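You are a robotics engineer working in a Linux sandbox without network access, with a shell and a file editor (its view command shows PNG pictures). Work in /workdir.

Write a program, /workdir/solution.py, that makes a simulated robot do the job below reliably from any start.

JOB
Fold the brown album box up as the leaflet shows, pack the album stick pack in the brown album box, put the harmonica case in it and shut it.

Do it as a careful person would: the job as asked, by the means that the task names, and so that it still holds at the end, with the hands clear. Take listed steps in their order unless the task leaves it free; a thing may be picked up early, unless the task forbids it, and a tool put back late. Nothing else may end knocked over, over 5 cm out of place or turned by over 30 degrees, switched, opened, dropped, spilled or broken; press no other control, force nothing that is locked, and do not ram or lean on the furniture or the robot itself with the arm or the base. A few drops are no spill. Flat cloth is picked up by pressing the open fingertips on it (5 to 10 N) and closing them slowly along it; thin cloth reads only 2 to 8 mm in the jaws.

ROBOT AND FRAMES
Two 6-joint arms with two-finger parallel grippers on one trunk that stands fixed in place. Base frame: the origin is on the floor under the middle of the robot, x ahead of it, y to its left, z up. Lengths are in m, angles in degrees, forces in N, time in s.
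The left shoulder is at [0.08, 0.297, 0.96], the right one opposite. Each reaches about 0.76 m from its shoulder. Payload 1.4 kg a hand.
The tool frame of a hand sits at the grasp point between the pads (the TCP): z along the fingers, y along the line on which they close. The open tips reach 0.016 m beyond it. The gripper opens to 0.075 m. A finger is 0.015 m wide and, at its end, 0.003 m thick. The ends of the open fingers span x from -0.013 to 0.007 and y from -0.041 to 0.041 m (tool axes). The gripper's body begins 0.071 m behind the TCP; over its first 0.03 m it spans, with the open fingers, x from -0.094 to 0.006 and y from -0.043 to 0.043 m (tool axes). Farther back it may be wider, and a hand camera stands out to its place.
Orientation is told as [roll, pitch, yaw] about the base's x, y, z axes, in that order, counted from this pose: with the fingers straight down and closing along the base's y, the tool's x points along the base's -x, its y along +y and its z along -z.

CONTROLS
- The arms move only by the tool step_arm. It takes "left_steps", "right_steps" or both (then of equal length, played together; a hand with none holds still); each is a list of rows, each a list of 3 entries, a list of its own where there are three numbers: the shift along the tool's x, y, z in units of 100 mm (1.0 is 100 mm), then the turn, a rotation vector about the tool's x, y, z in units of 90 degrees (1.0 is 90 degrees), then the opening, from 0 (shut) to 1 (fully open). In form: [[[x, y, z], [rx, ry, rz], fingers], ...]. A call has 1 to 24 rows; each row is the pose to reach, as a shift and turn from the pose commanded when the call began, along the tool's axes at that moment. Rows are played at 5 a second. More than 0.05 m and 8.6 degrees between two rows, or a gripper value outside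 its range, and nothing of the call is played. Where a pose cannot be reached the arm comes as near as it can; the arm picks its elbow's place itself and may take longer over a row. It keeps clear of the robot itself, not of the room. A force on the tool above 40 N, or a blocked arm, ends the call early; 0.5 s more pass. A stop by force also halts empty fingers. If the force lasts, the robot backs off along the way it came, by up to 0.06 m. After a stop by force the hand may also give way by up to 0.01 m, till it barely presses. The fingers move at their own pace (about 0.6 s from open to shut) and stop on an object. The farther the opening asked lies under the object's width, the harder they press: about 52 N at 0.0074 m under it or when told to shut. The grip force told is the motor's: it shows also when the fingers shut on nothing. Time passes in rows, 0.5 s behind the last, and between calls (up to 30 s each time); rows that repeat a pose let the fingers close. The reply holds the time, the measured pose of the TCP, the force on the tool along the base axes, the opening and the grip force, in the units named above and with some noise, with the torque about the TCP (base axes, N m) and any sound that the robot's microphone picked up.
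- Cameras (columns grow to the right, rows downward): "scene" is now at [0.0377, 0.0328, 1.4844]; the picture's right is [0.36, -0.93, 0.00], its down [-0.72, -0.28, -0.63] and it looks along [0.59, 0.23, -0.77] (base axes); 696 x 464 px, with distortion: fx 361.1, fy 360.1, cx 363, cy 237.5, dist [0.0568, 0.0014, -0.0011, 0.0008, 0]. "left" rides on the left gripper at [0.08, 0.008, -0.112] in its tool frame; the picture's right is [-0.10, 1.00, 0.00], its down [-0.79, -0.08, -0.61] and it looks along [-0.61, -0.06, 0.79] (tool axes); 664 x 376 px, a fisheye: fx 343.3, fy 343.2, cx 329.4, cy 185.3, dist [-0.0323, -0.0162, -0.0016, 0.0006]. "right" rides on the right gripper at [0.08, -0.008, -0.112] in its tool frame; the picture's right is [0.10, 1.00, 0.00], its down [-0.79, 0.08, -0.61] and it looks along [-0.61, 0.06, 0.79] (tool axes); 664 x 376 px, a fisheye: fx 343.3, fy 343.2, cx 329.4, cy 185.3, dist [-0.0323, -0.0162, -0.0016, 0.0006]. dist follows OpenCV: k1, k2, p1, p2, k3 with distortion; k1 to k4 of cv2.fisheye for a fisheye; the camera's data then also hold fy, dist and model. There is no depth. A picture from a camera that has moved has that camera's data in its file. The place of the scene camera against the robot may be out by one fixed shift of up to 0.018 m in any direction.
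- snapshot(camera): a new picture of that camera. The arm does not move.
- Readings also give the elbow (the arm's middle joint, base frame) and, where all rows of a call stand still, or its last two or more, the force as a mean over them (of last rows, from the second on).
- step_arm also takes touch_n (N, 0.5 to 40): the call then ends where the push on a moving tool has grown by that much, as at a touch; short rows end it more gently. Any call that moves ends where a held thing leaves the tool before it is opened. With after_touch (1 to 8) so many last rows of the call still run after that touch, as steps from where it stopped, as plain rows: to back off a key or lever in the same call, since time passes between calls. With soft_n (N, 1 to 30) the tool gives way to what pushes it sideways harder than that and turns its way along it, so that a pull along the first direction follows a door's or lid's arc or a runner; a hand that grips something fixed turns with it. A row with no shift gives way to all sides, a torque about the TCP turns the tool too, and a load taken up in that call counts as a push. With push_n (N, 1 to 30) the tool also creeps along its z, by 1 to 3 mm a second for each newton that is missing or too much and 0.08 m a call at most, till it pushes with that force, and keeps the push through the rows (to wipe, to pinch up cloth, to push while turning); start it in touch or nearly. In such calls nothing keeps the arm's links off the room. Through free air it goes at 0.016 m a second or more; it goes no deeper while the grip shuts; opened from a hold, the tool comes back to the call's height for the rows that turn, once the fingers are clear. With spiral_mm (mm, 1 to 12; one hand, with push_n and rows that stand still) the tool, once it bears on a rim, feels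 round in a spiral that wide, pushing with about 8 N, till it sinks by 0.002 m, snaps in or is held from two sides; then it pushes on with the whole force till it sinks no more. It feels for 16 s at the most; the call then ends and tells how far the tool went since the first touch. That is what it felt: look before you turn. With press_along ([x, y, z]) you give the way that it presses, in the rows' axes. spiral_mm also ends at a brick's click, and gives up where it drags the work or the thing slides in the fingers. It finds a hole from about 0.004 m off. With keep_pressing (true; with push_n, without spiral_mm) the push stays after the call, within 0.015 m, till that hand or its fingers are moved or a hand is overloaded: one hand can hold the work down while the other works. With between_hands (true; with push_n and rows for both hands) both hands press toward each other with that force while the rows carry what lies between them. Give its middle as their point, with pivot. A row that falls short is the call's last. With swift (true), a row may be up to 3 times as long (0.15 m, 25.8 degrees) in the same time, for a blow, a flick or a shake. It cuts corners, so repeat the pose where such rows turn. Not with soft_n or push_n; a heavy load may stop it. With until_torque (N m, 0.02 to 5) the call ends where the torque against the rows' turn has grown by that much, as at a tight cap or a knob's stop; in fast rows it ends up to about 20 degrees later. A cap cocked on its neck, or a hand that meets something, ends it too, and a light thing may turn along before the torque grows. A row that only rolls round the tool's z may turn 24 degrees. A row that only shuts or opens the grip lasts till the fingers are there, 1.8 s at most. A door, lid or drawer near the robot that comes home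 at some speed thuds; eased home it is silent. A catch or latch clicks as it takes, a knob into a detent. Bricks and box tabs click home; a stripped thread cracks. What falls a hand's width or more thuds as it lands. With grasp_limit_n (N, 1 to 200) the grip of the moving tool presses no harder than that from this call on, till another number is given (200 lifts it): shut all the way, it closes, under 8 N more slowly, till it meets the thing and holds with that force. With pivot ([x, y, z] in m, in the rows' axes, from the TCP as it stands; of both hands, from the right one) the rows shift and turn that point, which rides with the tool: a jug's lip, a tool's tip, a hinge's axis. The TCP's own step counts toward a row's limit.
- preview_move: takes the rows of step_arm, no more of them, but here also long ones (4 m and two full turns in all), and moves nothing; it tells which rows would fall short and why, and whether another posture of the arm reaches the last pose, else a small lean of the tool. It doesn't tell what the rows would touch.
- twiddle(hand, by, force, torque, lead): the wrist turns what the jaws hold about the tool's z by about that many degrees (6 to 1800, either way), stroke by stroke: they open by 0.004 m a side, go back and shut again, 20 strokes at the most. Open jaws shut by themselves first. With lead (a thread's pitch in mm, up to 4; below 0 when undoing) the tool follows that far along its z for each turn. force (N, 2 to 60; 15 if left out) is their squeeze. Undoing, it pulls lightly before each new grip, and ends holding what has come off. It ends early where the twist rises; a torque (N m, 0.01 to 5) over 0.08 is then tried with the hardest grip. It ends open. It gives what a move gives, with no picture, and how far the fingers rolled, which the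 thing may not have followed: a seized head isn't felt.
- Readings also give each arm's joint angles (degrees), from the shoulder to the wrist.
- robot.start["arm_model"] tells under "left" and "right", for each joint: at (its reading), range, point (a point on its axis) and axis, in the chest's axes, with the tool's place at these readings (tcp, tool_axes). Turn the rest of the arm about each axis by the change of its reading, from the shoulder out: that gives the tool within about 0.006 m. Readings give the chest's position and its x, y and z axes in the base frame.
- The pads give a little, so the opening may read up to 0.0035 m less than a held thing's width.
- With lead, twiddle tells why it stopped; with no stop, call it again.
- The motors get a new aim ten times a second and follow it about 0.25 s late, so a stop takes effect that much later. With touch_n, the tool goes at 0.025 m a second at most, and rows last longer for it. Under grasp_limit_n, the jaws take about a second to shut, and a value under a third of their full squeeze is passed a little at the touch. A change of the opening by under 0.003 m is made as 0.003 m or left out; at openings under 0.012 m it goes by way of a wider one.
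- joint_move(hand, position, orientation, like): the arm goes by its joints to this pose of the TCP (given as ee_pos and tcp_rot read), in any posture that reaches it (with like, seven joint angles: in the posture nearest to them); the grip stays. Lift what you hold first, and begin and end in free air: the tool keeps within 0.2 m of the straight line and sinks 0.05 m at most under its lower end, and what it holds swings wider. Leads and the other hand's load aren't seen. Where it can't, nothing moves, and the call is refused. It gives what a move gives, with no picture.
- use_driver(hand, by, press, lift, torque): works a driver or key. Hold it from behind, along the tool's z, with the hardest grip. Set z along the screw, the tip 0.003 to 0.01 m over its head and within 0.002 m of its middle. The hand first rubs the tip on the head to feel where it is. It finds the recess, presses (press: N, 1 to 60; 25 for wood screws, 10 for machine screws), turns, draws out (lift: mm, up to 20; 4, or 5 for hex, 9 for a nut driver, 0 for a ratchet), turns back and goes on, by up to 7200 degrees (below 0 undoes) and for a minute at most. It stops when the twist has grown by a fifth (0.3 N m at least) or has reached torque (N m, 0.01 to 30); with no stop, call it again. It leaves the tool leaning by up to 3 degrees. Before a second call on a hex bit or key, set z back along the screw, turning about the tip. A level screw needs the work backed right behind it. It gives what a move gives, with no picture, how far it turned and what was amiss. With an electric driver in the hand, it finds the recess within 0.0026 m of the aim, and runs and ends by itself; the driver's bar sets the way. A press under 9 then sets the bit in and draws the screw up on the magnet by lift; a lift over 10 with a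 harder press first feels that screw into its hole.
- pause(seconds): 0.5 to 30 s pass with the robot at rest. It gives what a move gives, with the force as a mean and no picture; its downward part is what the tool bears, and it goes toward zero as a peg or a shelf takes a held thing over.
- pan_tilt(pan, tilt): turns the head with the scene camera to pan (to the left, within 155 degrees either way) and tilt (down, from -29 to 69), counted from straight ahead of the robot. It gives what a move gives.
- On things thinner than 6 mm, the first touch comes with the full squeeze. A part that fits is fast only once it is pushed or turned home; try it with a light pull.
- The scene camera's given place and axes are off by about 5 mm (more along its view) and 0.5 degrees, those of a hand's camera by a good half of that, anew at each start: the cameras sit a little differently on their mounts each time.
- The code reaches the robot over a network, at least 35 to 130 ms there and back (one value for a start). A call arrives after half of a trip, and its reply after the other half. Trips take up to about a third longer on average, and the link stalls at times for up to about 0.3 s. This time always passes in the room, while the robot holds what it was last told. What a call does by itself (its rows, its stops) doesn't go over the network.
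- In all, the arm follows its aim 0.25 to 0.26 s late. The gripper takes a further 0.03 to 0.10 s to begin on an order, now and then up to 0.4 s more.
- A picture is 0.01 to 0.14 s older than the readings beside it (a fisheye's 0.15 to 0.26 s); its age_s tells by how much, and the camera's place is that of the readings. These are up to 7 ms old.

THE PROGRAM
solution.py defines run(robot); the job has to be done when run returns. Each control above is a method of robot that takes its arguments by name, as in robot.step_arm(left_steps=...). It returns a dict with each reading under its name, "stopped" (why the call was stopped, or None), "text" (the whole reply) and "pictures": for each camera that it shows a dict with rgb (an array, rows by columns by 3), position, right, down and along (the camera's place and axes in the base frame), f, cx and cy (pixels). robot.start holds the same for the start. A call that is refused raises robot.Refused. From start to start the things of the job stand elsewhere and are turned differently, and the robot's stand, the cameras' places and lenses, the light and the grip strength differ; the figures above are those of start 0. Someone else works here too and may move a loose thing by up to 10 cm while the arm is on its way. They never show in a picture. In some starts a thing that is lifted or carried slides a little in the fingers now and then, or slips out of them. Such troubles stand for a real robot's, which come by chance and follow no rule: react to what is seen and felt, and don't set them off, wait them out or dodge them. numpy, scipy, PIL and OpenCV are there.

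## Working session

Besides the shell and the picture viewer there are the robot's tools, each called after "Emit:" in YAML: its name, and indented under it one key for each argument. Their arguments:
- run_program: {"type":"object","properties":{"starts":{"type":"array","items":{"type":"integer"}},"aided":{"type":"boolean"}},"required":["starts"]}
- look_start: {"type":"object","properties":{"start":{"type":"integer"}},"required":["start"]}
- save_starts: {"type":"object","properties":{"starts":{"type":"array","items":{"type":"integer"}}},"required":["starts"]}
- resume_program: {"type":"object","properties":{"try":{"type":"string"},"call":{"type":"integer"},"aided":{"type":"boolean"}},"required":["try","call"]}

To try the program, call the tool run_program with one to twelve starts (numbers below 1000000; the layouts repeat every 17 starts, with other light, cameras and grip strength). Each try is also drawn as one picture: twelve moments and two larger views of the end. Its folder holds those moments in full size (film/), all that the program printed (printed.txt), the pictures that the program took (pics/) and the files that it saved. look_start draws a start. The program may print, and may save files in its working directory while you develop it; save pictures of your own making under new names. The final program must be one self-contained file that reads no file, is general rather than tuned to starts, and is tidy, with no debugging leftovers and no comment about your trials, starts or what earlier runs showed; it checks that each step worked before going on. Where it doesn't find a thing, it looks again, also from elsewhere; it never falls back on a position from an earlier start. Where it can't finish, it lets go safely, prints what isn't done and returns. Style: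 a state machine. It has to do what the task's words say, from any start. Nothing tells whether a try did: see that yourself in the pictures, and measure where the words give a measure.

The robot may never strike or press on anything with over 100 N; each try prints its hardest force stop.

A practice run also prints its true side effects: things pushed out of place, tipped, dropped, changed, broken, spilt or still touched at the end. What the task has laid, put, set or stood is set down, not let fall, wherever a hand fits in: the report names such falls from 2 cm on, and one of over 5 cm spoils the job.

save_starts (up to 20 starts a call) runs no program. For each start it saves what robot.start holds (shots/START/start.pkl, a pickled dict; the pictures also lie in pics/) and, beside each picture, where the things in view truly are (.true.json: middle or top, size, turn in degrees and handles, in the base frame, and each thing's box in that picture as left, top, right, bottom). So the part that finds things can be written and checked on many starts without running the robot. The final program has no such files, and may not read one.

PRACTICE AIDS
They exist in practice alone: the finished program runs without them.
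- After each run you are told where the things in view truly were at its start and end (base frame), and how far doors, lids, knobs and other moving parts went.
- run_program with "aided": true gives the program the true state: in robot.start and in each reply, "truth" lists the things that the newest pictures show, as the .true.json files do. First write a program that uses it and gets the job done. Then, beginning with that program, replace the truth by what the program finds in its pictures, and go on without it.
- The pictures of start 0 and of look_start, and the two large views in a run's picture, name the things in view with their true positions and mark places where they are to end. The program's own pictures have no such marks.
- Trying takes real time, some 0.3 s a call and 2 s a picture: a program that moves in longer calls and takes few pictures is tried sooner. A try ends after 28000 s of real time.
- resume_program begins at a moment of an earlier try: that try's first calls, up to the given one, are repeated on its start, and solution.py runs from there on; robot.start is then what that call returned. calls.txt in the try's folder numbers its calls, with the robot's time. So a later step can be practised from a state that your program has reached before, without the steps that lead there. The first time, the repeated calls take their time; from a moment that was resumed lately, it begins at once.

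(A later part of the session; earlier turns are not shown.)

```bash
cd /workdir/dev; python3 - <<'EOF'
from ed import *
edit('55_strokes.py',
('''        """Feels for the table beyond the lid's end, and slides under that end just clear of it, lest the tips jam."""
''','''        """Feels for the table beyond the lid's end, slides up to that end just clear of it, and gives it a first bend."""
'''),
('''self.tip((193, floor + 1), -50, inward=1), speed=0.02):
                break
        arm.rig.follow({arm: self.tip((192, 12), -50, inward=1)}, 0.008, speed=0.03)
        arm.lead = np.zeros(3)

    def lift(self, arm, slope):
        """Lifts the lid till its end clears the hand's body, and slides down to its root; yields whether each move went."""
        if slope < 10:
            self.pry(arm)
        else:
            yield arm.glide(self.under(240, slope - 8), self.under(190, slope - 8))
        yield arm.glide(*[self.under(190, angle, 1.2) for angle in np.linspace(max(slope, 10), 69, 6)], speed=0.06)
''','''self.tip((196, floor + 1), -50, inward=1), speed=0.02):
                break
        radius, arm.lead = np.clip(self.measure(arm, -3)[0] - 2, 193, 205), np.zeros(3)
        arm.glide(*[self.under(radius, angle, 1.2) for angle in (5, 15, 25, 35, 45)], speed=0.06)
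        arm.glide(self.under(222, 32), self.under(228, 18))     # lets go, as the fingertips may sit in the flap's crease

    def lift(self, arm, back, lid):
        """Lifts the lid till its end clears the hand's body, and slides down to its root; yields whether each move went."""
        slope, radius = back + 0.75 * lid, np.linalg.norm(polar(48.9, 0) + polar(153.1, lid + 12)) - 13
        if slope < 10:
            self.pry(arm)
        slope = max(slope, 12)
        yield arm.glide(self.under(235, slope - 8), self.under(radius, slope - 8))
        yield arm.glide(*[self.under(radius, angle, 1.2) for angle in np.linspace(slope, 69, 6)], speed=0.06)
'''),
('self.lift(arm, back + 0.75 * lid)','self.lift(arm, back, lid)'))
EOF
cat src/65_bench.py; cd ../runs; for d in 095_start60 095_start77 095_start84 095_start57; do echo == $d; grep -B7 -A9 SETBACK $d/log.txt | cut -c1-170; done
```

```text
# ---------------------------------------------------------------- the robot at its table

class Trouble(Exception):
    """A step cannot be finished."""


class Setback(Exception):
    """A step has to be begun anew."""


class Bench:
    """Looking, moving the hands through free air and sliding the box."""

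    def __init__(self, robot):
        self.rig = Rig(robot)
        self.belief, self.arms = self.rig.belief, self.rig.arms
        self.site = self.planner = None
        self.loose = []         # the items that still lie on the table
        self.unsure = {}        # the range in which each crease may be that was worked since the last look
        self.locked = ()        # the creases that can move no more
        self.watcher = None     # the arm that took the last look, if nothing was touched since

    def angle(self, crease):
        return self.belief.angles()[crease]

    def obstacles(self, but=None):
        """Points on the tops of the things on the table."""
        return np.vstack([CARD.points(self.belief.frames(), slice(1, None, 9))]
                         + [item.top() for item in self.loose if item is not but])

    def leeway(self, p, R, width, but=None):
        """How far a hand at these poses is, in mm, from the things on the table."""
        middles, radii = hand_balls(p, R, width)
        apart = middles[..., None, :] - self.obstacles(but)
        apart[..., 2] = np.maximum(apart[..., 2], 0)
        return (np.minimum(np.linalg.norm(apart, axis=-1).min(-1), self.site.clearance(middles)) - radii).min(-1) * 1000

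    def headroom(self, arm, p, R, width):
        """How far a hand at these poses is, in mm, from the table, the things on it and the other hand."""
        other = next(a for a in self.arms.values() if a is not arm)
        (middles, radii), (others, sizes) = hand_balls(p, R, width), hand_balls(*other.tool(), other.width)
        apart = (np.linalg.norm(middles[..., None, :] - others, axis=-1) - sizes).min(-1)
        return np.minimum(self.leeway(p, R, width),
                          (np.minimum(apart, middles[..., 2] - TABLE) - 0.02 - radii).min(-1) * 1000)

    def travel(self, arm, pose):
        """Takes a hand to a pose by the lowest way that is clear."""
        def links(pose, up=0.0, back=0.0):
            home = unit((ROOT[arm.hand] - pose.tcp) * (1, 1, 0))
            q = self.belief.link_angles(arm.hand, pose.tcp + EZ * up + home * back, pose.R)[0]
            return np.clip(q, JOINT_LOW + (1, 1, 18, 1, 1, 1), JOINT_HIGH - 1)

        here, rated = arm.here(), []
        for up, back in ((0, 0), (0.03, 0), (0.07, 0.01), (0.12, 0.04), (0.17, 0.08)):
            path = [links(here), links(here, up, back), links(pose, up, back), links(pose)]
            path = path if up else path[::3]
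            samples = np.vstack([np.linspace(a, b, 3 + joint_rows(arm.hand, a, b)) for a, b in zip(path, path[1:])])
            p, R = (np.array(part) for part in zip(*[self.belief.true_link(arm.hand, q) for q in samples]))
            room = self.headroom(arm, p, R, max(pose.width, arm.width)) if self.site else np.full(2, 99)
            rated.append((min(room.min() - min(room[0] - 4, room[-1] - 4, 30), 0), -up, path))
            if rated[-1][0] == 0:
                break
        return arm.swing(max(rated, key=lambda r: r[:2])[2], pose.aim)

    def park(self, arm):
        heading = 56 * np.sign(ROOT[arm.hand][1])
        pose = Pose(ROOT[arm.hand] + (*polar(0.27, heading), 0.06), facing(heading, 15), FULL_OPEN)
        return np.linalg.norm(arm.here().at - pose.at) < 0.04 or self.travel(arm, pose)

    def park_both(self):
        """Parks the hands; one that finds the other in its way goes again."""
        for arm in [arm for arm in self.arms.values() if not self.park(arm)]:
            self.park(arm)

    def let_go(self):
        """Stops pushing, opens both hands where they are, and takes them back, up and away."""
        low = {arm: [arm.here()] for arm in self.arms.values() if arm.here().at[2] < TABLE + 0.13}
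        for arm in self.arms.values():
            arm.lead = np.zeros(3)
        if low:
            self.rig.move(low)
        for arm in reversed(low):
            here = arm.here()
            loose, back = here.but(width=min(here.width + 0.02, FULL_OPEN)), here.at - here.R[:, 2] * 0.04
            arm.glide(loose, dwell=3, grasp_limit_n=200)
            arm.glide(loose.but(at=back), loose.but(at=(*back[:2], max(back[2], TABLE + 0.1))))
        self.park_both()

    def call_on(self, *hands):
        """Parks the hand that is not needed; gives the first of those that are."""
        for hand, arm in self.arms.items():
            if hand not in hands and not self.park(arm):
                self.park_both()
        return self.arms[hands[0]]

    def touched(self, **unsure):
        """Notes that the card was handled, and between which angles these creases may now stand."""
        self.watcher = None
        self.belief.loosen(self.belief.part["box"], (4, 4, 2))
        for crease, angle in self.belief.angles().items():
            if crease not in self.locked:
                self.belief.loosen(self.belief.slot(crease), 1.5 if abs(angle) > 3 else 0.2)
        for crease, (low, likely, high) in unsure.items():
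            self.belief.reset(self.belief.slot(crease), likely, 4)
            self.unsure[crease] = (low, high)

    def glance(self, arm, span=0.03, turn=4, doubting=False):
        """Measures the card with a hand's camera where it is, if need be doubting all creases; tells whether it was found."""
        view = self.rig.view(arm.hand)
        standing = {crease: (angle - 22, angle + 22) for crease, angle in self.belief.angles().items()
                    if angle > 30 and crease not in self.locked}
        found = locate(self.belief, view, self.unsure, span, turn) \
            or doubting and locate(self.belief, view, {**standing, **self.unsure}, span, turn)
        if found:
            self.watcher, self.unsure = arm, {}
        return found

    def look(self, arm, pose):
        """Measures the card with a hand's camera at this pose; where that fails, from higher up and with the head's."""
        if self.watcher is arm and np.linalg.norm(arm.here().tcp - pose.tcp) < 0.025 \
                and np.linalg.norm(rotvec(arm.here().R.T @ pose.R)) < 12:
            return
        self.belief.loosen(self.belief.part["box"], (1, 1, 0.3))
        before = self.belief.box
        for up, span, turn in ((0, 0.03, 4), (0.05, 0.06, 12)):
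            self.travel(arm, pose.but(at=pose.at + EZ * up))
            if self.glance(arm, span, turn, up > 0):
                if np.linalg.norm((self.belief.box - before) * (1, 1, 3)) > 35:
                    raise Setback
                return
        self.park_both()
        self.belief.loosen(self.belief.part["box"], (15, 15, 6))
        if not any(locate(self.belief, view, self.unsure, 0.15, 40) for view in self.head_views()):
            raise Trouble("the box is not found as it should be")
        raise Setback

    def tell_apart(self, arm, guesses):
        """Finds which of several guesses at the creases is right, with a hand's camera if one is given and will do."""
        self.touched()
        self.unsure = {}
        if arm and best_guess(self.belief, self.rig.view(arm.hand), guesses, 0.04, 6):
            return
        if not any(best_guess(self.belief, view, guesses, *search)
                   for view in self.head_views() for search in ((0.03, 4), (0.14, 32))):
            raise Trouble("the box is not found as it should be")

    def head_views(self):
        """Pictures of the table by the head's camera, each from another direction."""
        for pan, tilt in ((20, 52), (0, 48), (38, 56), (-12, 45)):
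            self.rig.call("pan_tilt", pan=pan, tilt=tilt)
            self.rig.call("pause", seconds=0.5)
            yield self.rig.view("scene")

    def spot_items(self, items, view):
        """Measures items in a picture; tells whether all of them were in it."""
        return all([item.find(view, self.belief.camera(view)[0], self.site.table) for item in items])

    def get_ready(self, arm, kind, way):
        """Looks at the card from where a stroke begins; gives that stroke."""
        self.look(arm, kind(self.belief.frames(), *way).outline[0])
        return kind(self.belief.frames(), *way)

    def walls(self):
        """The sides that stand high enough to be taken hold of."""
        return [side for side in ("side L", "side R") if self.angle(side) > 65]

    def grip_for(self, route):
        """A way to hold the box that takes it far along a route, and for how many of its stops; None if there is none."""
        for kind, choices in ((WallHolder, [self.walls()]), (Dragger, [])):
            role = Role(ROOT, kind, *choices, *kind.WAYS)
            for cast in list(role.strokes):
                above = kind(self.belief.frames(), *cast[0][1]).outline[0]
                if self.leeway(above.tcp, above.R, above.width) < 0:
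                    del role.strokes[cast]
            for count in range(len(route), 1, -1) if role.strokes else ():
                rating, ((hand, way),) = role.best(self.site, route[:count])
                if rating > 4:
                    return kind, hand, way, count
        return None

    def slide_box(self, route, kind, hand, way, count):
        """Slides the box along a route, as far as one grip takes it."""
        arm = self.call_on(hand)
        grip = self.get_ready(arm, kind, way)
        if np.linalg.norm((self.belief.box - route[0]) * (1, 1, 3)) > 25:
            return
        grip.take(arm)
        stops = route[:count] + np.linspace(self.belief.box - route[0], 0, count)
        grips = [kind(CARD.frames(stop, self.belief.angles()), *way) for stop in stops[1:]]
        arm.glide(*[grip.sliding(unit((stops[-1] - stops[0]) * (1, 1, 0))) for grip in grips], speed=0.1, spin=30, dwell=2)
        grips[-1].leave(arm)
        self.belief.reset(self.belief.part["box"], stops[-1], (5, 5, 4))
        self.touched()
        self.get_ready(arm, kind, way)

    def route_for(self, steps):
        return self.planner.route(steps, self.belief.box, self.belief.angles(), self.loose)

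    def make_room(self, steps):
        """Slides the box, if need be, till the first of the steps can be done; gives each role's arm and way."""
        for tried in range(7):
            rating, cast = steps[0].best(self.site, [self.belief.box])
            rating, grip = min(rating, max(self.site.footing(self.belief.box[None])[0] * 1000 + 12, 1)), None
            if rating <= 0 or rating < 7 and self.walls() and tried < 3:
                if self.loose and not tried:
                    self.spot_items(self.loose, self.rig.view("scene"))
                route, promised = self.route_for(steps)
                grip = promised >= max(rating + 4, 3) and self.grip_for(route)
            if grip:
                self.slide_box(route, *grip)
            elif rating > 0:
                self.call_on(*[hand for hand, _ in cast])
                return [(self.arms[hand], way) for hand, way in cast]
            else:
                break
        raise Trouble("there is no place for the box where the hands can work on it")
== 095_start60
213 swing L (-85,111,33) w2 g14 beL=21 box(391,156,22)
214 swing L (-69,74,33) w3 g16 beL=98 sL=87 box(383,160,21)
215 swing L (-91,51,32) w3 g16 beL=147 sL=84
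217 swing L (-71,86,36) w3 g16 beL=81 sL=81
218 swing L (-73,78,81) w30
219 travel L w74
220 LOOK l ok 0.92 dbox[ 1.5 -1.  -0.7] beL=82/81
SETBACK ['wrapped', 'ears', 'look']
221 let_go L (-65,77,92) w74
222 let_go L (-65,77,92) w74
223 let_go L (-72,76,132) w74
224 travel L w74
== ears 3 call 224 t=463 
PLACE [383.5 159.8  20. ] -> [400.  180.   30.1] 4 11 cpu 0
225 ITEM album s [679.5 -99.2] -135 true [681. -94. 749.] 44
225 ITEM harmo s [686.8  14.2] -129 true [688.  19. 751.] -131
PLACE [383.5 159.8  20. ] -> [400.  180.   30.1] 4 11 cpu 0
== 095_start77
219 swing L (-83,109,33) w3 g10 beL=20 box(398,117,15)
220 swing L (-68,76,32) w3 g14 beL=97 sL=88 box(389,123,14)
221 swing L (-91,53,32) w3 g13 beL=147 sL=85
223 swing L (-71,87,35) w3 g14 beL=80 sL=81 box(387,124,14)
224 swing L (-72,78,81) w30
225 travel L w74
226 LOOK l ok 0.91 dbox[-6.7 -0.7 -0.6] beL=80/80
SETBACK ['wrapped', 'ears', 'look']
227 let_go L (-66,76,90) w74
228 let_go L (-66,77,90) w74
229 let_go L (-71,75,130) w74
230 travel L w74
== ears 3 call 230 t=484 
PLACE [380.7 123.2  13.3] -> [400.  140.   23.9] 4 11 cpu 0
ROOM [('l', 'back ear L', -1, 15)] '10') [380.7 123.2  13.3]
231 travel L w74
232 LOOK l ok 0.90 dbox[-6.8 -0.9 -0.8]
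== 095_start84
209 swing L (61,-94,24) w0 g37
210 swing L (75,-89,66) w30 box(349,245,-6)
211 travel L w75
212 LOOK l FAIL 0.04 dbox[ 48.5 -28.1   6.8] feR=85/2
213 travel L w75
214 LOOK l FAIL 0.53 dbox[ 48.5 -28.1   6.8] feR=85/2
214 LOOK l ok 0.88 dbox[ 2.8 -1.5 -0.7] sL=60/82 feL=62/85 sR=81/83 feR=0/2
SETBACK ['wrapped', 'ears', 'look']
215 let_go L (175,-103,122) w75
216 let_go L (178,-104,126) w75
217 let_go L (196,-105,175) w75
218 travel L w75
== ears 2 call 218 t=448 
219 ITEM album s [ 457.6 -163.9] -71 true [ 451. -157.  749.] 108
219 ITEM harmo s [ 555.9 -166.7] 124 true [ 550. -161.  751.] -55
PLACE [352.1 243.9  -7. ] -> [400.  220.    0.2] 4 25 cpu 0
220 travel L w75
== 095_start57
398 iron L B(-47,1) A(6,20) th20 w57 sR=98
399 iron L B(-46,2) A(-12,20) th29 w38 sR=122 box(391,297,-1)
400 iron L B(-46,2) A(-29,11) th29 w19 sR=120 box(367,299,-3)
401 iron L B(-48,1) A(-36,7) th28 w13 box(358,301,-3)
403 iron L B(-51,66) A(24,65) th-1 w75 sR=72 box(355,301,-3)
404 travel L w75
405 LOOK l ok 0.88 dbox[3.7 2.4 0.1] sR=72/72
SETBACK ['wrapped', 'sides', 'fold', 'get_ready', 'look']
406 let_go L (112,5,74) w75
407 let_go L (112,5,74) w75
408 let_go L (110,-3,112) w75
409 travel L w75
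== sides 24 call 409 t=792 
410 ITEM album s [ 399.7 -163.7] -86 true [ 399. -164.  749.] -86
410 ITEM harmo s [ 554.1 -101. ] -160 true [ 554. -102.  751.] -162
PLACE [359. 303.  -3.] -> [400.  300.   -0.8] 4 16 cpu 0
411 travel L w75
```

```bash
cd /workdir/runs; for d in 093_* 095_*; do echo "${d#*start}: $(grep '^== ' $d/log.txt | awk '{c[$2]++} END {printf "sides %d ears %d front %d seam %d pack %d fetch %d wings %d lid %d tuck %d", c["sides"],c["ears"],c["front"],c["seam"],c["pack"],c["fetch"],c["wings"],c["lid"],c["tuck"]}')"; done; grep '^== sides\|^ROOM\|^PLACE' 095_start57/log.txt | cut -c1-120 | head -90
```

```text
45: sides 11 ears 7 front 1 seam 1 pack 4 fetch 1 wings 11 lid 1 tuck 1
46: sides 11 ears 7 front 1 seam 1 pack 3 fetch 0 wings 11 lid 1 tuck 1
47: sides 9 ears 6 front 1 seam 1 pack 3 fetch 0 wings 10 lid 1 tuck 1
48: sides 9 ears 6 front 1 seam 1 pack 4 fetch 1 wings 9 lid 1 tuck 1
49: sides 12 ears 6 front 1 seam 1 pack 4 fetch 1 wings 10 lid 1 tuck 1
50: sides 13 ears 6 front 1 seam 1 pack 3 fetch 0 wings 10 lid 1 tuck 1
51: sides 13 ears 6 front 1 seam 1 pack 5 fetch 2 wings 11 lid 1 tuck 1
52: sides 12 ears 7 front 1 seam 1 pack 6 fetch 2 wings 6 lid 1 tuck 1
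53: sides 9 ears 8 front 1 seam 1 pack 4 fetch 1 wings 9 lid 1 tuck 1
54: sides 12 ears 6 front 1 seam 1 pack 4 fetch 1 wings 12 lid 1 tuck 1
55: sides 12 ears 7 front 1 seam 1 pack 4 fetch 1 wings 13 lid 1 tuck 1
56: sides 11 ears 6 front 1 seam 1 pack 6 fetch 1 wings 10 lid 1 tuck 1
111: sides 11 ears 7 front 1 seam 1 pack 6 fetch 2 wings 15 lid 1 tuck 1
57: sides 26 ears 6 front 1 seam 1 pack 5 fetch 0 wings 12 lid 1 tuck 2
58: sides 18 ears 7 front 1 seam 1 pack 3 fetch 0 wings 20 lid 1 tuck 1
60: sides 13 ears 7 front 1 seam 1 pack 5 fetch 2 wings 11 lid 1 tuck 1
67: sides 26 ears 6 front 1 seam 1 pack 4 fetch 0 wings 13 lid 1 tuck 1
74: sides 18 ears 6 front 1 seam 1 pack 3 fetch 0 wings 9 lid 1 tuck 1
75: sides 14 ears 6 front 1 seam 1 pack 3 fetch 0 wings 9 lid 1 tuck 1
76: sides 12 ears 8 front 1 seam 1 pack 3 fetch 0 wings 13 lid 1 tuck 1
77: sides 14 ears 7 front 1 seam 1 pack 4 fetch 1 wings 8 lid 1 tuck 1
78: sides 16 ears 6 front 1 seam 1 pack 3 fetch 0 wings 12 lid 1 tuck 1
84: sides 14 ears 9 front 2 seam 2 pack 3 fetch 0 wings 6 lid 1 tuck 1
94: sides 13 ears 8 front 1 seam 1 pack 6 fetch 3 wings 8 lid 1 tuck 1
== sides 0 call 22 t=46 
ROOM [('l', 'side L', 0, 1, 0)] '14') [454.1 150.3  -6.8]
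== sides 1 call 35 t=71 
ROOM [('l', 'side L', 0, 1, 0)] '14') [454.5 149.7  -7.1]
== sides 2 call 46 t=91 
ROOM [('l', 'side L', 0, 1, 0)] '13') [456.9 150.2  -7.1]
== sides 3 call 56 t=110 
ROOM [('l', 'side L', 0, 1, 0)] '8') [480.2 146.2  -6.6]
== sides 4 call 67 t=129 
ROOM [('l', 'side L', 0, 1, 0)] '8') [479.9 145.   -6.8]
== sides 5 call 77 t=155 
ROOM [('l', 'side L', 0, 1, 0)] '8') [480.1 145.8  -7.2]
== sides 6 call 87 t=180 
ROOM [('l', 'side L', 0, 1, 0)] '8') [478.3 146.4  -7.2]
== sides 7 call 97 t=206 
PLACE [480.  146.3  -7.5] -> [400.  240.   -0.8] 8 22 cpu 6
ROOM [('l', 'side R', 0, -1, 0)] '22') [398.4 239.9  -1.3]
== sides 8 call 122 t=258 
ROOM [('l', 'side R', 0, -1, 0)] '24') [390.5 241.8  -1.7]
== sides 9 call 133 t=278 
ROOM [('l', 'side R', 0, 1, 0)] '23') [384.9 243.1  -2.1]
== sides 10 call 147 t=305 
PLACE [377.6 245.9  -3.3] -> [400.  280.   -0.8] 4 21 cpu 1
ROOM [('l', 'side R', 0, 1, 0)] '22') [397.4 279.5  -1.3]
== sides 11 call 172 t=354 
ROOM [('l', 'side R', 25, -1, 0)] '22') [388.7 281.3  -2.4]
== sides 12 call 186 t=383 
PLACE [379.7 282.2  -2.8] -> [400.  280.   -0.8] 3 19 cpu 1
ROOM [('l', 'side R', -25, 1, 0)] '20') [397.4 280.4  -0.9]
== sides 13 call 210 t=425 
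ROOM [('l', 'side R', -25, -1, 0)] '21') [389.6 279.8  -1.7]
== sides 14 call 224 t=453 
ROOM [('l', 'side R', 25, 1, 0)] '23') [378.6 282.2  -1.4]
== sides 15 call 238 t=480 
PLACE [367.8 281.4  -3.5] -> [400.  280.   -0.8] 3 16 cpu 1
ROOM [('l', 'side R', 0, -1, 0)] '17') [396.1 279.9  -1. ]
== sides 16 call 262 t=519 
ROOM [('l', 'side R', 0, 1, -10)] '19') [384.9 282.1  -1.5]
== sides 17 call 276 t=546 
PLACE [374.4 282.3  -2.8] -> [400.  280.   -0.8] 3 16 cpu 1
ROOM [('l', 'side R', 0, -1, -10)] '17') [396.3 280.2  -0.9]
== sides 18 call 300 t=586 
ROOM [('l', 'side R', 0, 1, 0)] '19') [383.3 282.4  -1.9]
== sides 19 call 314 t=614 
PLACE [369.5 283.4  -3.6] -> [400.  280.   -0.8] 3 16 cpu 1
ROOM [('l', 'side R', 0, -1, -10)] '17') [394.6 280.3  -0.7]
== sides 20 call 338 t=654 
ROOM [('l', 'side R', 0, -1, 10)] '19') [380.9 283.9  -1.6]
== sides 21 call 350 t=675 
PLACE [368.6 282.5  -1.8] -> [400.  280.   -0.8] 3 15 cpu 1
ROOM [('l', 'side R', 0, -1, 10)] '16') [394.3 279.5  -0.8]
== sides 22 call 372 t=717 
ROOM [('l', 'side R', 0, -1, 10)] '19') [381.9 280.8  -1.5]
== sides 23 call 382 t=742 
PLACE [358.9 285.   -2.7] -> [400.  300.   -0.8] 4 16 cpu 0
ROOM [('l', 'side R', 0, -1, 10)] '17') [395.3 299.6  -0.8]
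== sides 24 call 409 t=792 
PLACE [359. 303.  -3.] -> [400.  300.   -0.8] 4 16 cpu 0
ROOM [('l', 'side R', 0, -1, 10)] '17') [393.1 299.3  -1. ]
== sides 25 call 432 t=833 
PLACE [372.4 303.8  -2.5] -> [400.  300.   -0.8] 3 25 cpu 0
ROOM [('l', 'front ear L', -1, 0)] '25') [395.  298.4  -1. ]
ROOM [('l', 'front ear R', 1, 0)] '19') [391.1 297.3  -1.4]
PLACE [393.5 292.6   0.6] -> [420.  200.   29.2] 8 19 cpu 2
ROOM [('l', 'back ear L', -1, 0)] '25') [393.5 292.6   0.6]
PLACE [387.9 299.5   1.2] -> [420.  180.   35.2] 10 18 cpu 0
ROOM [('l', 'back ear R', 1, 0)] '19') [387.9 299.5   1.2]
PLACE [391.6 304.7   0.3] -> [420.  180.   35.2] 11 15 cpu 0
ROOM [('l', 'side R', 48, -1, 0), ('r', 35, -1, 25)] '16') [417.  178.7  35.1]
ROOM [('l', 'album stick pack', 180, 25)] '23') [414.  188.8  34.7]
ROOM [('l', 'album stick pack', 180, 25)] '23') [415.  187.8  34.6]
ROOM [('l', 'album stick pack', 180, 20)] '24') [414.9 187.6  34.5]
PLACE [414.  185.6  34.2] -> [420.   60.   17.2] 8 22 cpu 0
ROOM [('r', 'harmonica case', 0, 40)] '22') [422.   62.4  17.8]
ROOM [('l', 'wing R', -15, -1, 0)] '9') [421.9  63.8  17.6]
ROOM [('l', 'wing R', -15, 1, 0)] '10') [418.1  53.8  22. ]
ROOM [('l', 'wing R', -15, 1, 0)] '10') [418.5  55.4  22.4]
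ROOM [('l', 'wing R', -15, 1, 0)] '12') [417.2  51.6  24.1]
PLACE [412.3  49.3  24.9] -> [440.   40.   -0.8] 6 12 cpu 0
ROOM [('l', 'wing L', 15, 1, 0)] '12') [441.5  38.8  -0.7]
ROOM [('l', 'wing L', 15, 1, 0)] '12') [439.7  39.7  -1. ]
ROOM [('l', 'wing L', 15, 1, 0)] '12') [440.   38.7  -1.5]
ROOM [('l', 'flap', 0, 1, 0)] '25') [435.7  39.9  -2.3]
ROOM [('l', 'wing L', 15, 1, 0)] '11') [433.   32.3  -2.4]
PLACE [433.8  34.2  -1.7] -> [420.   40.   17.2] 5 8 cpu 1
ROOM [('l', 'wing R', -15, -1, -10)] '8') [422.8  39.4  17. ]
ROOM [('l', 'wing R', -15, -1, -10)] '8') [423.   38.4  18.5]
ROOM [('l', 1, 10), ('r', -1, 5)] '22') [421.6  35.   18.2]
```

```bash
cd /workdir/dev; sed -n 60,254p src/50_strokes.py
```

```text
    def edge(self, angle):
        """The lower corner of the panel's free edge."""
        return polar(self.length, angle) + polar(THICK / 2, angle - 90)

    def edge_height(self, angle):
        return (self.afloat[2] - TABLE) * 1000 + self.edge(angle + self.slope)[1]

    def heel(self, depth, tilt, gap, up=0, **loads):
        """The inner finger stands `depth` mm inside the crease."""
        return self.pose((-depth - 3, 1.5 + up), -gap / 2 - 3, tilt, gap, **loads)

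    def toe(self, place, tilt, gap, **loads):
        """The outer fingertip is at `place`."""
        return self.pose(place, gap / 2, tilt, gap, **loads)

    def lift(self, arm, angle):
        """Pinches the edge of a panel that lies low against the inner finger, and rocks the hand back on that."""
        reach = self.edge(angle)[0]
        arm.glide(self.toe((reach + 7, 45), -4.5, WIDE), self.toe((reach + 7, 5), -4.5, WIDE))
        arm.glide(self.toe((reach + 7, -1.5), -4.5, WIDE, press=2.5),
                  self.toe((reach - 2, -1.5), -4.5, WIDE, press=2, inward=1), speed=0.02)
        now = self.measure(arm, WIDE / 2)[0]
        self.origin = self.origin + self.out * min(0, now - reach) / 1000
        depth = WIDE - max(now, reach)
        x, z = self.edge(np.arange(angle, 80.0)) + [[depth + 3], [-1.5]]
        overlap = max(0.0, z[0] + 3)
        spans = np.sqrt(x * x + z * z - overlap ** 2)
        tilts = (np.arctan2(z, x) - np.arctan2(overlap, spans)) / RAD

        def pose(tilt, twist=0.0):
            late = np.clip((tilt - 10) / 18, 0, 1)
            return self.heel(depth, tilt, np.interp(tilt, tilts, spans), press=25 - 7 * late, inward=5 - 4 * late,
                             twist=twist, squeeze=np.interp(tilt, (-2.3, 8, 26), (11, 13, 14)))

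        arm.glide(self.heel(depth, -3.5, WIDE, press=3, twist=0.12),
                  self.heel(depth, -2.6, WIDE, press=25, inward=5, twist=0.22))
        arm.glide(pose(-2.6, 0.22), dwell=2, grasp_limit_n=21 if angle < 5 else 16)
        arm.glide(pose(1.5), spin=5)
        arm.glide(pose(6), pose(10), spin=15)
        arm.glide(*[pose(tilt) for tilt in np.linspace(10, self.top, 5)[1:]], spin=25)
        arm.glide(self.heel(depth, self.top, WIDE, press=6), grasp_limit_n=200)
        arm.glide(self.heel(depth, 0, WIDE, press=1), self.heel(depth, 0, WIDE, 50))

    def scooping_tilt(self, angle):
        return float(np.clip(angle + self.slope - 30 + min((self.afloat[2] - self.origin[2]) * 1000, 8), -22, 0))

    def scoop(self, arm, angle, top=20):
        """Gets the outer finger under the raised edge, closes on the panel and turns it up."""
        height, room, first = (self.afloat[2] - self.origin[2]) * 1000, self.edge_height(angle), self.scooping_tilt(angle)
        self.origin, angle = self.afloat, angle + self.slope
        bite = min((self.length + 4) * sin(angle - first), (room - 1) / cos(first))
        press = 3 if bite * cos(first) > room - 3 else 0

        def pose(a, tilt, spare=0, up=0, **loads):
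            sunk = np.clip(self.edge(a)[1] - self.edge(angle)[1], 0, height) - np.interp(a, (65, 100), (0, height + 5))
            gap = (bite * cos(a - tilt) + THICK) / sin(a - tilt)
            return self.toe(self.edge(a) + (spare, -sunk) + polar(up - bite, tilt + 90), tilt, gap + spare, **loads)

        arm.glide(pose(angle, first, 8, 50), pose(angle, first, 8, 8))
        arm.glide(pose(angle, first, 8, press=press), speed=0.03)
        arm.glide(pose(angle, first, press=press), speed=0.02, grasp_limit_n=200)
        for part in np.split(np.linspace(angle, 90 + top, 25)[1:], 4):
            arm.glide(*[pose(a, max(first, a - 90), squeeze=6, press=press * 0.7) for a in part], speed=0.03)
        rest = self.edge(0.5 * (90 + top))[0]
        back = [self.pose(polar(self.length - bite, 90 + t) + (0, 5), 0, t, 3, squeeze=3) for t in (top / 2, 0, -11)]
        arm.glide(*back, self.toe((rest + 8, 30), -11, 45), self.toe((rest + 12, 64), 0, 55), speed=0.04)

    def iron(self, arm, angle, goal):
        """Folds a half raised panel far over and keeps it there, so that it springs back to upright."""
        depth = min(WIDE - self.edge(angle)[0] - 7, self.length + 6)
        arm.glide(self.heel(depth, -2.3, WIDE, 45), self.heel(depth, -2.3, WIDE, 8))
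        arm.glide(self.heel(depth, -2.3, WIDE, press=3), speed=0.02)
        depth = -self.measure(arm, -WIDE / 2 - 3)[0] - 3
        foot = np.array([-depth - 3, 1.5])
        if depth * cos(self.top) < self.length:
            goal = min(goal, 88 + self.top + np.arcsin(depth * cos(self.top) / self.length) / RAD)
        arm.glide(self.heel(depth, -2.3, WIDE, press=self.PRESS),
                  self.heel(depth, -2.3, depth + self.edge(angle)[0] + 3, press=self.PRESS),
                  grasp_limit_n=8 if angle < 70 else 9.5)
        way = []
        for a in np.append(np.arange(angle, goal - 2, 4), goal):
            tilt = np.clip(max((a - angle) * 0.4, (a - 65) * 0.65) - 1, 0, self.top)
            x, z = self.edge(a) - foot
            span = x * cos(tilt) + z * sin(tilt)
            if a > 90 + tilt:
                tilt = min(tilt, bearing(self.edge(a) * (1 - 9 / self.length) - foot))
                span = ((depth + 3) * sin(a) + 1.5 * cos(a) + 1.5) / sin(a - tilt)
            way.append(self.heel(depth, tilt, span - 3, press=self.PRESS, squeeze=1))
        for k in range(0, len(way), 8):
            arm.glide(*way[k:k + 8])
        arm.rig.call("pause", seconds=6)
        arm.glide(*[self.heel(depth, tilt, gap, press=10) for gap in np.linspace(span - 3, WIDE, 5)[1:]],
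                  self.heel(depth, 0, WIDE, press=2), self.heel(depth, 0, WIDE, 66), grasp_limit_n=200)
        return goal


class EarTurner:
    """Takes an ear from above and swings it about its upright crease."""

    def __init__(self, frames, crease, flip, first):
        parent, point, out, _ = PANELS[crease]
        R, offset = (part[NAMES.index(parent)] for part in frames)
        self.out = R @ (*out, 0)
        self.axis = np.cross(self.out, R[:, 2])
        self.up = self.axis * np.sign(self.axis[2])
        self.origin = offset + R @ (np.sign(point[0]) * 127, point[1], THICK / 2) / 1000
        self.flip, self.first, self.cost = flip, first, first / 4

    @property
    def outline(self):
        return [self.vantage(0), self.pose(85, 30, 45), self.pose(0, 45, 0, self.first)] + [
            self.pose(a, 3) for a in np.linspace(self.first, 156, 5)]

    def vantage(self, angle):
        return self.pose(angle, WIDE, 55, max(angle, self.first))

    def pose(self, angle, gap, up=0, turn=None, squeeze=0, press=0):
        out = rot(self.axis * angle) @ self.out
        x = rot(self.axis * (angle if turn is None else turn)) @ self.out * self.flip
        return Pose(self.origin + (out * (40 + 5 * self.flip) + self.up * up) / 1000,
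                    np.array([x, np.cross(-self.up, x), -self.up]).T, gap / 1000, push=-EZ * press,
                    twist=np.cross(self.out * 0.15, EZ * press), aim=max(gap - squeeze, 0) / 1000)

    def swing(self, arm, angle, goal):
        """Swings the ear, and bears on the box's far end meanwhile, lest the box turn along."""
        first = max(angle, self.first)
        arm.glide(self.pose(angle, 40, 35, first), self.pose(angle, 40, 0, first), dwell=1)
        arm.glide(self.pose((angle + first) / 2, 20, 0, first), self.pose(first, 3, squeeze=3),
                  dwell=2, speed=0.03, grasp_limit_n=200)
        arm.glide(*[self.pose(a, 3, squeeze=3, press=3) for a in np.linspace(first, goal, int((goal - first) / 7.5) + 2)])
        arm.rig.call("pause", seconds=6)
        rest = goal * 0.57
        arm.glide(*[self.pose(a, 3, squeeze=3, press=3) for a in np.linspace(goal, rest, 10)[1:]])
        arm.glide(self.pose(rest, 30), self.pose(rest, 30), self.pose(rest, 30, 45))


class WallHolder:
    """Holds a side wall from above, to slide the box or to pitch it about its back crease."""

    WAYS = ((28, -20), (1, -1), range(-20, 30, 5))

    def __init__(self, frames, side, y, flip, lean):
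        R, offset = (part[NAMES.index(side)] for part in frames)
        self.R, self.origin = frames[0][0], frames[1][0]
        self.point = (offset + R @ (np.sign(PANELS[side][1][0]) * 0.125, y / 1000, 0.0015) - self.origin) @ self.R * 1000
        self.axes = rot(-EX * lean) @ np.array([-flip * EY, -flip * EX, -EZ]).T
        self.cost, self.hinge = abs(lean) / 5, HALF_Y

    @property
    def outline(self):
        return [self.pose(0, WIDE, 55), self.pose(0)]

    def pose(self, pitch, gap=3, up=0, press=0):
        hinge, turn = np.array([0, self.hinge, THICK / 2]), rot(-EX * pitch)
        at = hinge + turn @ (self.point + EZ * up - hinge)
        return Pose(self.origin + self.R @ at / 1000, self.R @ turn @ self.axes, gap / 1000, push=-EZ * press,
                    aim=0 if gap <= 3 else None)

    def sliding(self, heading):
        return self.pose(0)

    def take(self, arm):
        arm.glide(self.pose(0, 32, 40), self.pose(0, 32), dwell=1)
        arm.glide(self.pose(0), dwell=4, grasp_limit_n=200)

    def leave(self, arm):
        arm.glide(self.pose(0, 28), dwell=2)
        arm.glide(self.pose(0, 28, 55))


class Dragger:
    """Presses the open fingertips on the base, to slide a box that has no wall within reach."""

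    WAYS = (range(0, 360, 30), (0, 15, 30))

    def __init__(self, frames, heading, lean):
        self.at, self.R, self.cost = on_card(frames, 0, 0, THICK), frames[0][0] @ facing(heading, lean), lean / 5

    @property
    def outline(self):
        return [self.pose(85), self.pose(0, -EZ * 6)]

    def pose(self, up, push=(0, 0, 0)):
        return Pose(self.at + EZ * up / 1000, self.R, FULL_OPEN, push=push)

    def sliding(self, heading):
        return self.pose(0, 2 * heading - EZ * 6)

    def take(self, arm):
        arm.glide(self.pose(60), self.pose(10))
        arm.glide(self.pose(0, -EZ * 6), speed=0.02)

    def leave(self, arm):
        arm.glide(self.pose(0), self.pose(70))
```

```bash
cd /workdir/runs; sed -n '/^== sides 7 /,/^== sides 12 /p' 095_start57/log.txt | grep -v 'travel\|ITEM\|PLACE\|take\|leave\|slide' | cut -c1-150; echo ......;  sed -n '/^== sides 20 /,/^== sides 23 /p' 095_start57/log.txt | grep -v 'travel\|ITEM\|PLACE\|take\|leave\|slide' | cut -c1-150
```

```text
== sides 7 call 97 t=206 
101 LOOK l ok 0.93 dbox[-7.3  1.5 -0. ]
108 LOOK l ok 0.93 dbox[-3.8  1.5  0. ]
ROOM [('l', 'side R', 0, -1, 0)] '22') [398.4 239.9  -1.3]
111 LOOK l ok 0.94 dbox[-4.5  1.4 -0. ]
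112 lift L B(-21,9) A(53,3) th-5 w74
113 lift L B(-24,4) A(50,-2) th-4 w75
114 lift L B(-26,-2) A(48,-6) th-3 w74
115 lift L B(-24,-2) A(47,-6) th-3 w70 g18
116 lift L B(-24,-2) A(46,-1) th1 w70 g20 sR=7
117 lift L B(-20,-1) A(44,10) th10 w65 g4 sR=18
118 lift L B(-16,1) A(32,27) th29 w55 sR=3 box(398,240,-1)
119 lift L B(-17,2) A(47,39) th30 w74
120 lift L B(-23,52) A(52,52) th0 w74 box(394,240,-2)
122 LOOK l ok 0.95 dbox[-3.8  2.1  0. ] sR=4/3
== sides 8 call 122 t=258 
ROOM [('l', 'side R', 0, -1, 0)] '24') [390.5 241.8  -1.7]
123 lift L B(-21,10) A(53,4) th-5 w74
124 lift L B(-26,3) A(49,-2) th-4 w75
125 lift L B(-27,-2) A(47,-5) th-2 w74
126 lift L B(-24,-2) A(45,-6) th-3 w69 g12
127 lift L B(-24,-2) A(45,-1) th1 w69 g14 sR=9
128 lift L B(-21,-1) A(43,10) th10 w65 g8 sR=19
129 lift L B(-18,1) A(33,29) th28 w58 sR=4 box(392,240,-2)
130 lift L B(-20,2) A(46,39) th29 w75 box(390,240,-2)
131 lift L B(-25,51) A(50,51) th-0 w75 box(388,241,-2)
133 LOOK l ok 0.93 dbox[-3.5  2.4  0.3] sR=5/4
== sides 9 call 133 t=278 
ROOM [('l', 'side R', 0, 1, 0)] '23') [384.9 243.1  -2.1]
136 LOOK l ok 0.83 dbox[-3.1  2.4  0. ]
137 lift L B(-21,9) A(54,3) th-5 w75
138 lift L B(-24,3) A(51,-2) th-4 w75
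139 lift L B(-25,-3) A(50,-6) th-2 w74
140 lift L B(-21,-2) A(47,-5) th-3 w68 g14
141 lift L B(-21,-2) A(46,-1) th1 w68 g12 sR=10
142 lift L B(-20,-1) A(43,10) th10 w64 g7 sR=22
143 lift L B(-15,1) A(34,28) th29 w56 sR=7 box(385,241,-3)
144 lift L B(-18,3) A(47,39) th29 w74 box(382,242,-3)
145 lift L B(-23,50) A(52,49) th-0 w75 box(380,242,-3)
147 LOOK l ok 0.81 dbox[-2.7  3.9 -0.2] sL=80/83 sR=7/7
== sides 10 call 147 t=305 
151 LOOK l ok 0.91 dbox[-2.7  2.9  0.3]
158 LOOK l ok 0.92 dbox[-1.7  3.   0. ]
ROOM [('l', 'side R', 0, 1, 0)] '22') [397.4 279.5  -1.3]
161 LOOK l ok 0.92 dbox[-1.6  3.6 -0.1]
162 lift L B(-21,8) A(54,2) th-5 w75
163 lift L B(-24,3) A(50,-2) th-4 w75
164 lift L B(-26,-3) A(49,-6) th-2 w74
165 lift L B(-21,-2) A(46,-5) th-3 w68 g15
166 lift L B(-21,-3) A(46,-1) th2 w67 g12 sR=13
167 lift L B(-20,-1) A(42,10) th10 w63 g3 sR=24
168 lift L B(-16,1) A(30,27) th29 w53 sR=8 box(395,277,-2)
169 lift L B(-20,2) A(45,38) th29 w75 box(391,278,-2)
170 lift L B(-24,51) A(51,51) th0 w75
172 LOOK l ok 0.83 dbox[-1.2  3.7 -0.3] sR=8/8
== sides 11 call 172 t=354 
ROOM [('l', 'side R', 25, -1, 0)] '22') [388.7 281.3  -2.4]
175 LOOK l ok 0.91 dbox[-1.6  3.1  0.1]
176 lift L B(-21,9) A(54,2) th-5 w75
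177 lift L B(-24,3) A(51,-2) th-4 w75
178 lift L B(-25,-2) A(50,-6) th-3 w75
179 lift L B(-24,-3) A(46,-6) th-3 w70 g15
180 lift L B(-24,-2) A(46,-1) th1 w69 g13 sR=13
181 lift L B(-18,-0) A(43,11) th10 w63 g6 sR=24 box(389,279,-2)
182 lift L B(-16,1) A(30,27) th29 w53 sR=8 box(385,279,-2)
183 lift L B(-19,2) A(46,38) th28 w75 box(383,280,-3)
184 lift L B(-24,52) A(51,51) th-0 w75 box(381,280,-3)
186 LOOK l ok 0.90 dbox[-1.6  1.9  0.1] sR=7/8
== sides 12 call 186 t=383 
......
== sides 20 call 338 t=654 
ROOM [('l', 'side R', 0, -1, 10)] '19') [380.9 283.9  -1.6]
340 LOOK l ok 0.92 dbox[2.5 2.8 0.2]
341 scoop L B(11,13) A(53,5) th-10 w42
342 scoop L B(9,5) A(51,-2) th-10 w42
343 scoop L B(13,4) A(46,-1) th-9 w34 sR=16
344 scoop L B(21,19) A(33,17) th-10 w12 g11 sR=34 box(373,279,-1)
345 scoop L B(11,34) A(16,33) th-10 w5 g22 sR=61
346 scoop L B(-4,40) A(-2,39) th-3 w2 g52 sR=84
347 scoop L B(-19,38) A(-17,39) th18 w2 g52 sR=106
348 scoop L B(-15,61) A(41,61) th-0 w56 sR=53 box(367,280,-2)
350 LOOK l ok 0.94 dbox[2.  2.  0.2] sR=53/53
== sides 21 call 350 t=675 
353 LOOK l ok 0.93 dbox[1.9 2.1 0.1]
360 LOOK l ok 0.89 dbox[3.1 2.1 0.1]
ROOM [('l', 'side R', 0, -1, 10)] '16') [394.3 279.5  -0.8]
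362 LOOK l ok 0.91 dbox[2.1 1.8 0.1]
363 iron L B(-39,7) A(36,4) th-3 w75
364 iron L B(-37,1) A(38,-2) th-2 w74
365 iron L B(-36,-1) A(35,-3) th-2 w72 g3
366 iron L B(-33,-0) A(19,10) th11 w53 sR=79 box(393,277,-1)
367 iron L B(-33,1) A(-0,19) th29 w37 sR=110
368 iron L B(-32,2) A(-14,12) th29 w20 sR=118 box(383,279,-2)
370 iron L B(-38,67) A(36,66) th-1 w74 sR=69 box(380,279,-2)
372 LOOK l ok 0.90 dbox[2.2 1.5 0.3] sR=69/69
== sides 22 call 372 t=717 
ROOM [('l', 'side R', 0, -1, 10)] '19') [381.9 280.8  -1.5]
373 iron L B(-50,8) A(25,4) th-3 w74
374 iron L B(-50,1) A(25,-2) th-2 w74
375 iron L B(-49,-0) A(22,-3) th-2 w71
376 iron L B(-47,1) A(6,20) th20 w56 sR=97
377 iron L B(-47,1) A(-11,21) th29 w40 sR=120
378 iron L B(-47,1) A(-27,12) th28 w22 box(359,282,-3)
380 iron L B(-51,67) A(23,66) th-0 w75 sR=70 box(356,282,-3)
382 LOOK l ok 0.88 dbox[3.3 3.2 0.2] sR=70/70
== sides 23 call 382 t=742 
```

```bash
cd /workdir/dev; cat > lifts.py <<'EOF'
import re,sys,glob,collections
SH={'side L':'sL','side R':'sR','wing L':'wL','wing R':'wR','flap':'flap'}
rows=[]
for d in sorted(sum([glob.glob('/workdir/runs/%s_*'%r) for r in sys.argv[1:]],[])):
    cur={}; way=None; buf=[]
    for l in open(d+'/log.txt'):
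        if l.startswith('ROOM'):
            way=eval(l[5:l.index(']')+1])[0]; buf=[]
        m=re.match(r'(\d+) (\w+) ',l)
        if m and m.group(2)=='LOOK':
            if buf and way and way[1] in SH:
                k=SH[way[1]]; t=re.search(k+r'=-?\d+/(-?\d+)',l)
                rows.append((d[-9:].replace('start',''),way,buf,int(t.group(1)) if t else cur.get(k))); buf=[]
            continue
        if m:
            before=dict(cur)
            for k,v in re.findall(r' (sL|sR|wL|wR|flap)=(-?\d+)',l): cur[k]=int(v)
            if m.group(2)=='lift' and way and way[1] in SH:
                q=re.search(r'B\((-?\d+),(-?\d+)\) A\((-?\d+),(-?\d+)\) th(-?\d+) w(\d+)(?: g(\d+))?',l)
                buf.append((*[int(x or 0) for x in q.groups()],cur.get(SH[way[1]],0),'STOP row' in l))
import pickle; pickle.dump(rows,open('/tmp/lifts.pkl','wb'))
for r in rows:
    b=r[2]
    if len(b)<9 or not r[1][1].startswith('side'): continue
    print(r[0][-3:],r[1][0],r[1][1][-1],'%3d %2d %3d'%r[1][2:],'a0=%2d'%b[0][7],' | '.join('%d,%d w%d g%-2d %2d%s'%(x[0],x[2],x[5],x[6],x[7],'!'*x[8]) for x in b[3:7]),'->',r[3])
EOF
python3 lifts.py 095 | head -120
```

```text
Traceback (most recent call last):
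  File "/workdir/dev/lifts.py", line 20, in <module>
    buf.append((*[int(x or 0) for x in q.groups()],cur.get(SH[way[1]],0),'STOP row' in l))
                                       ^^^^^^^^
AttributeError: 'NoneType' object has no attribute 'groups'
```

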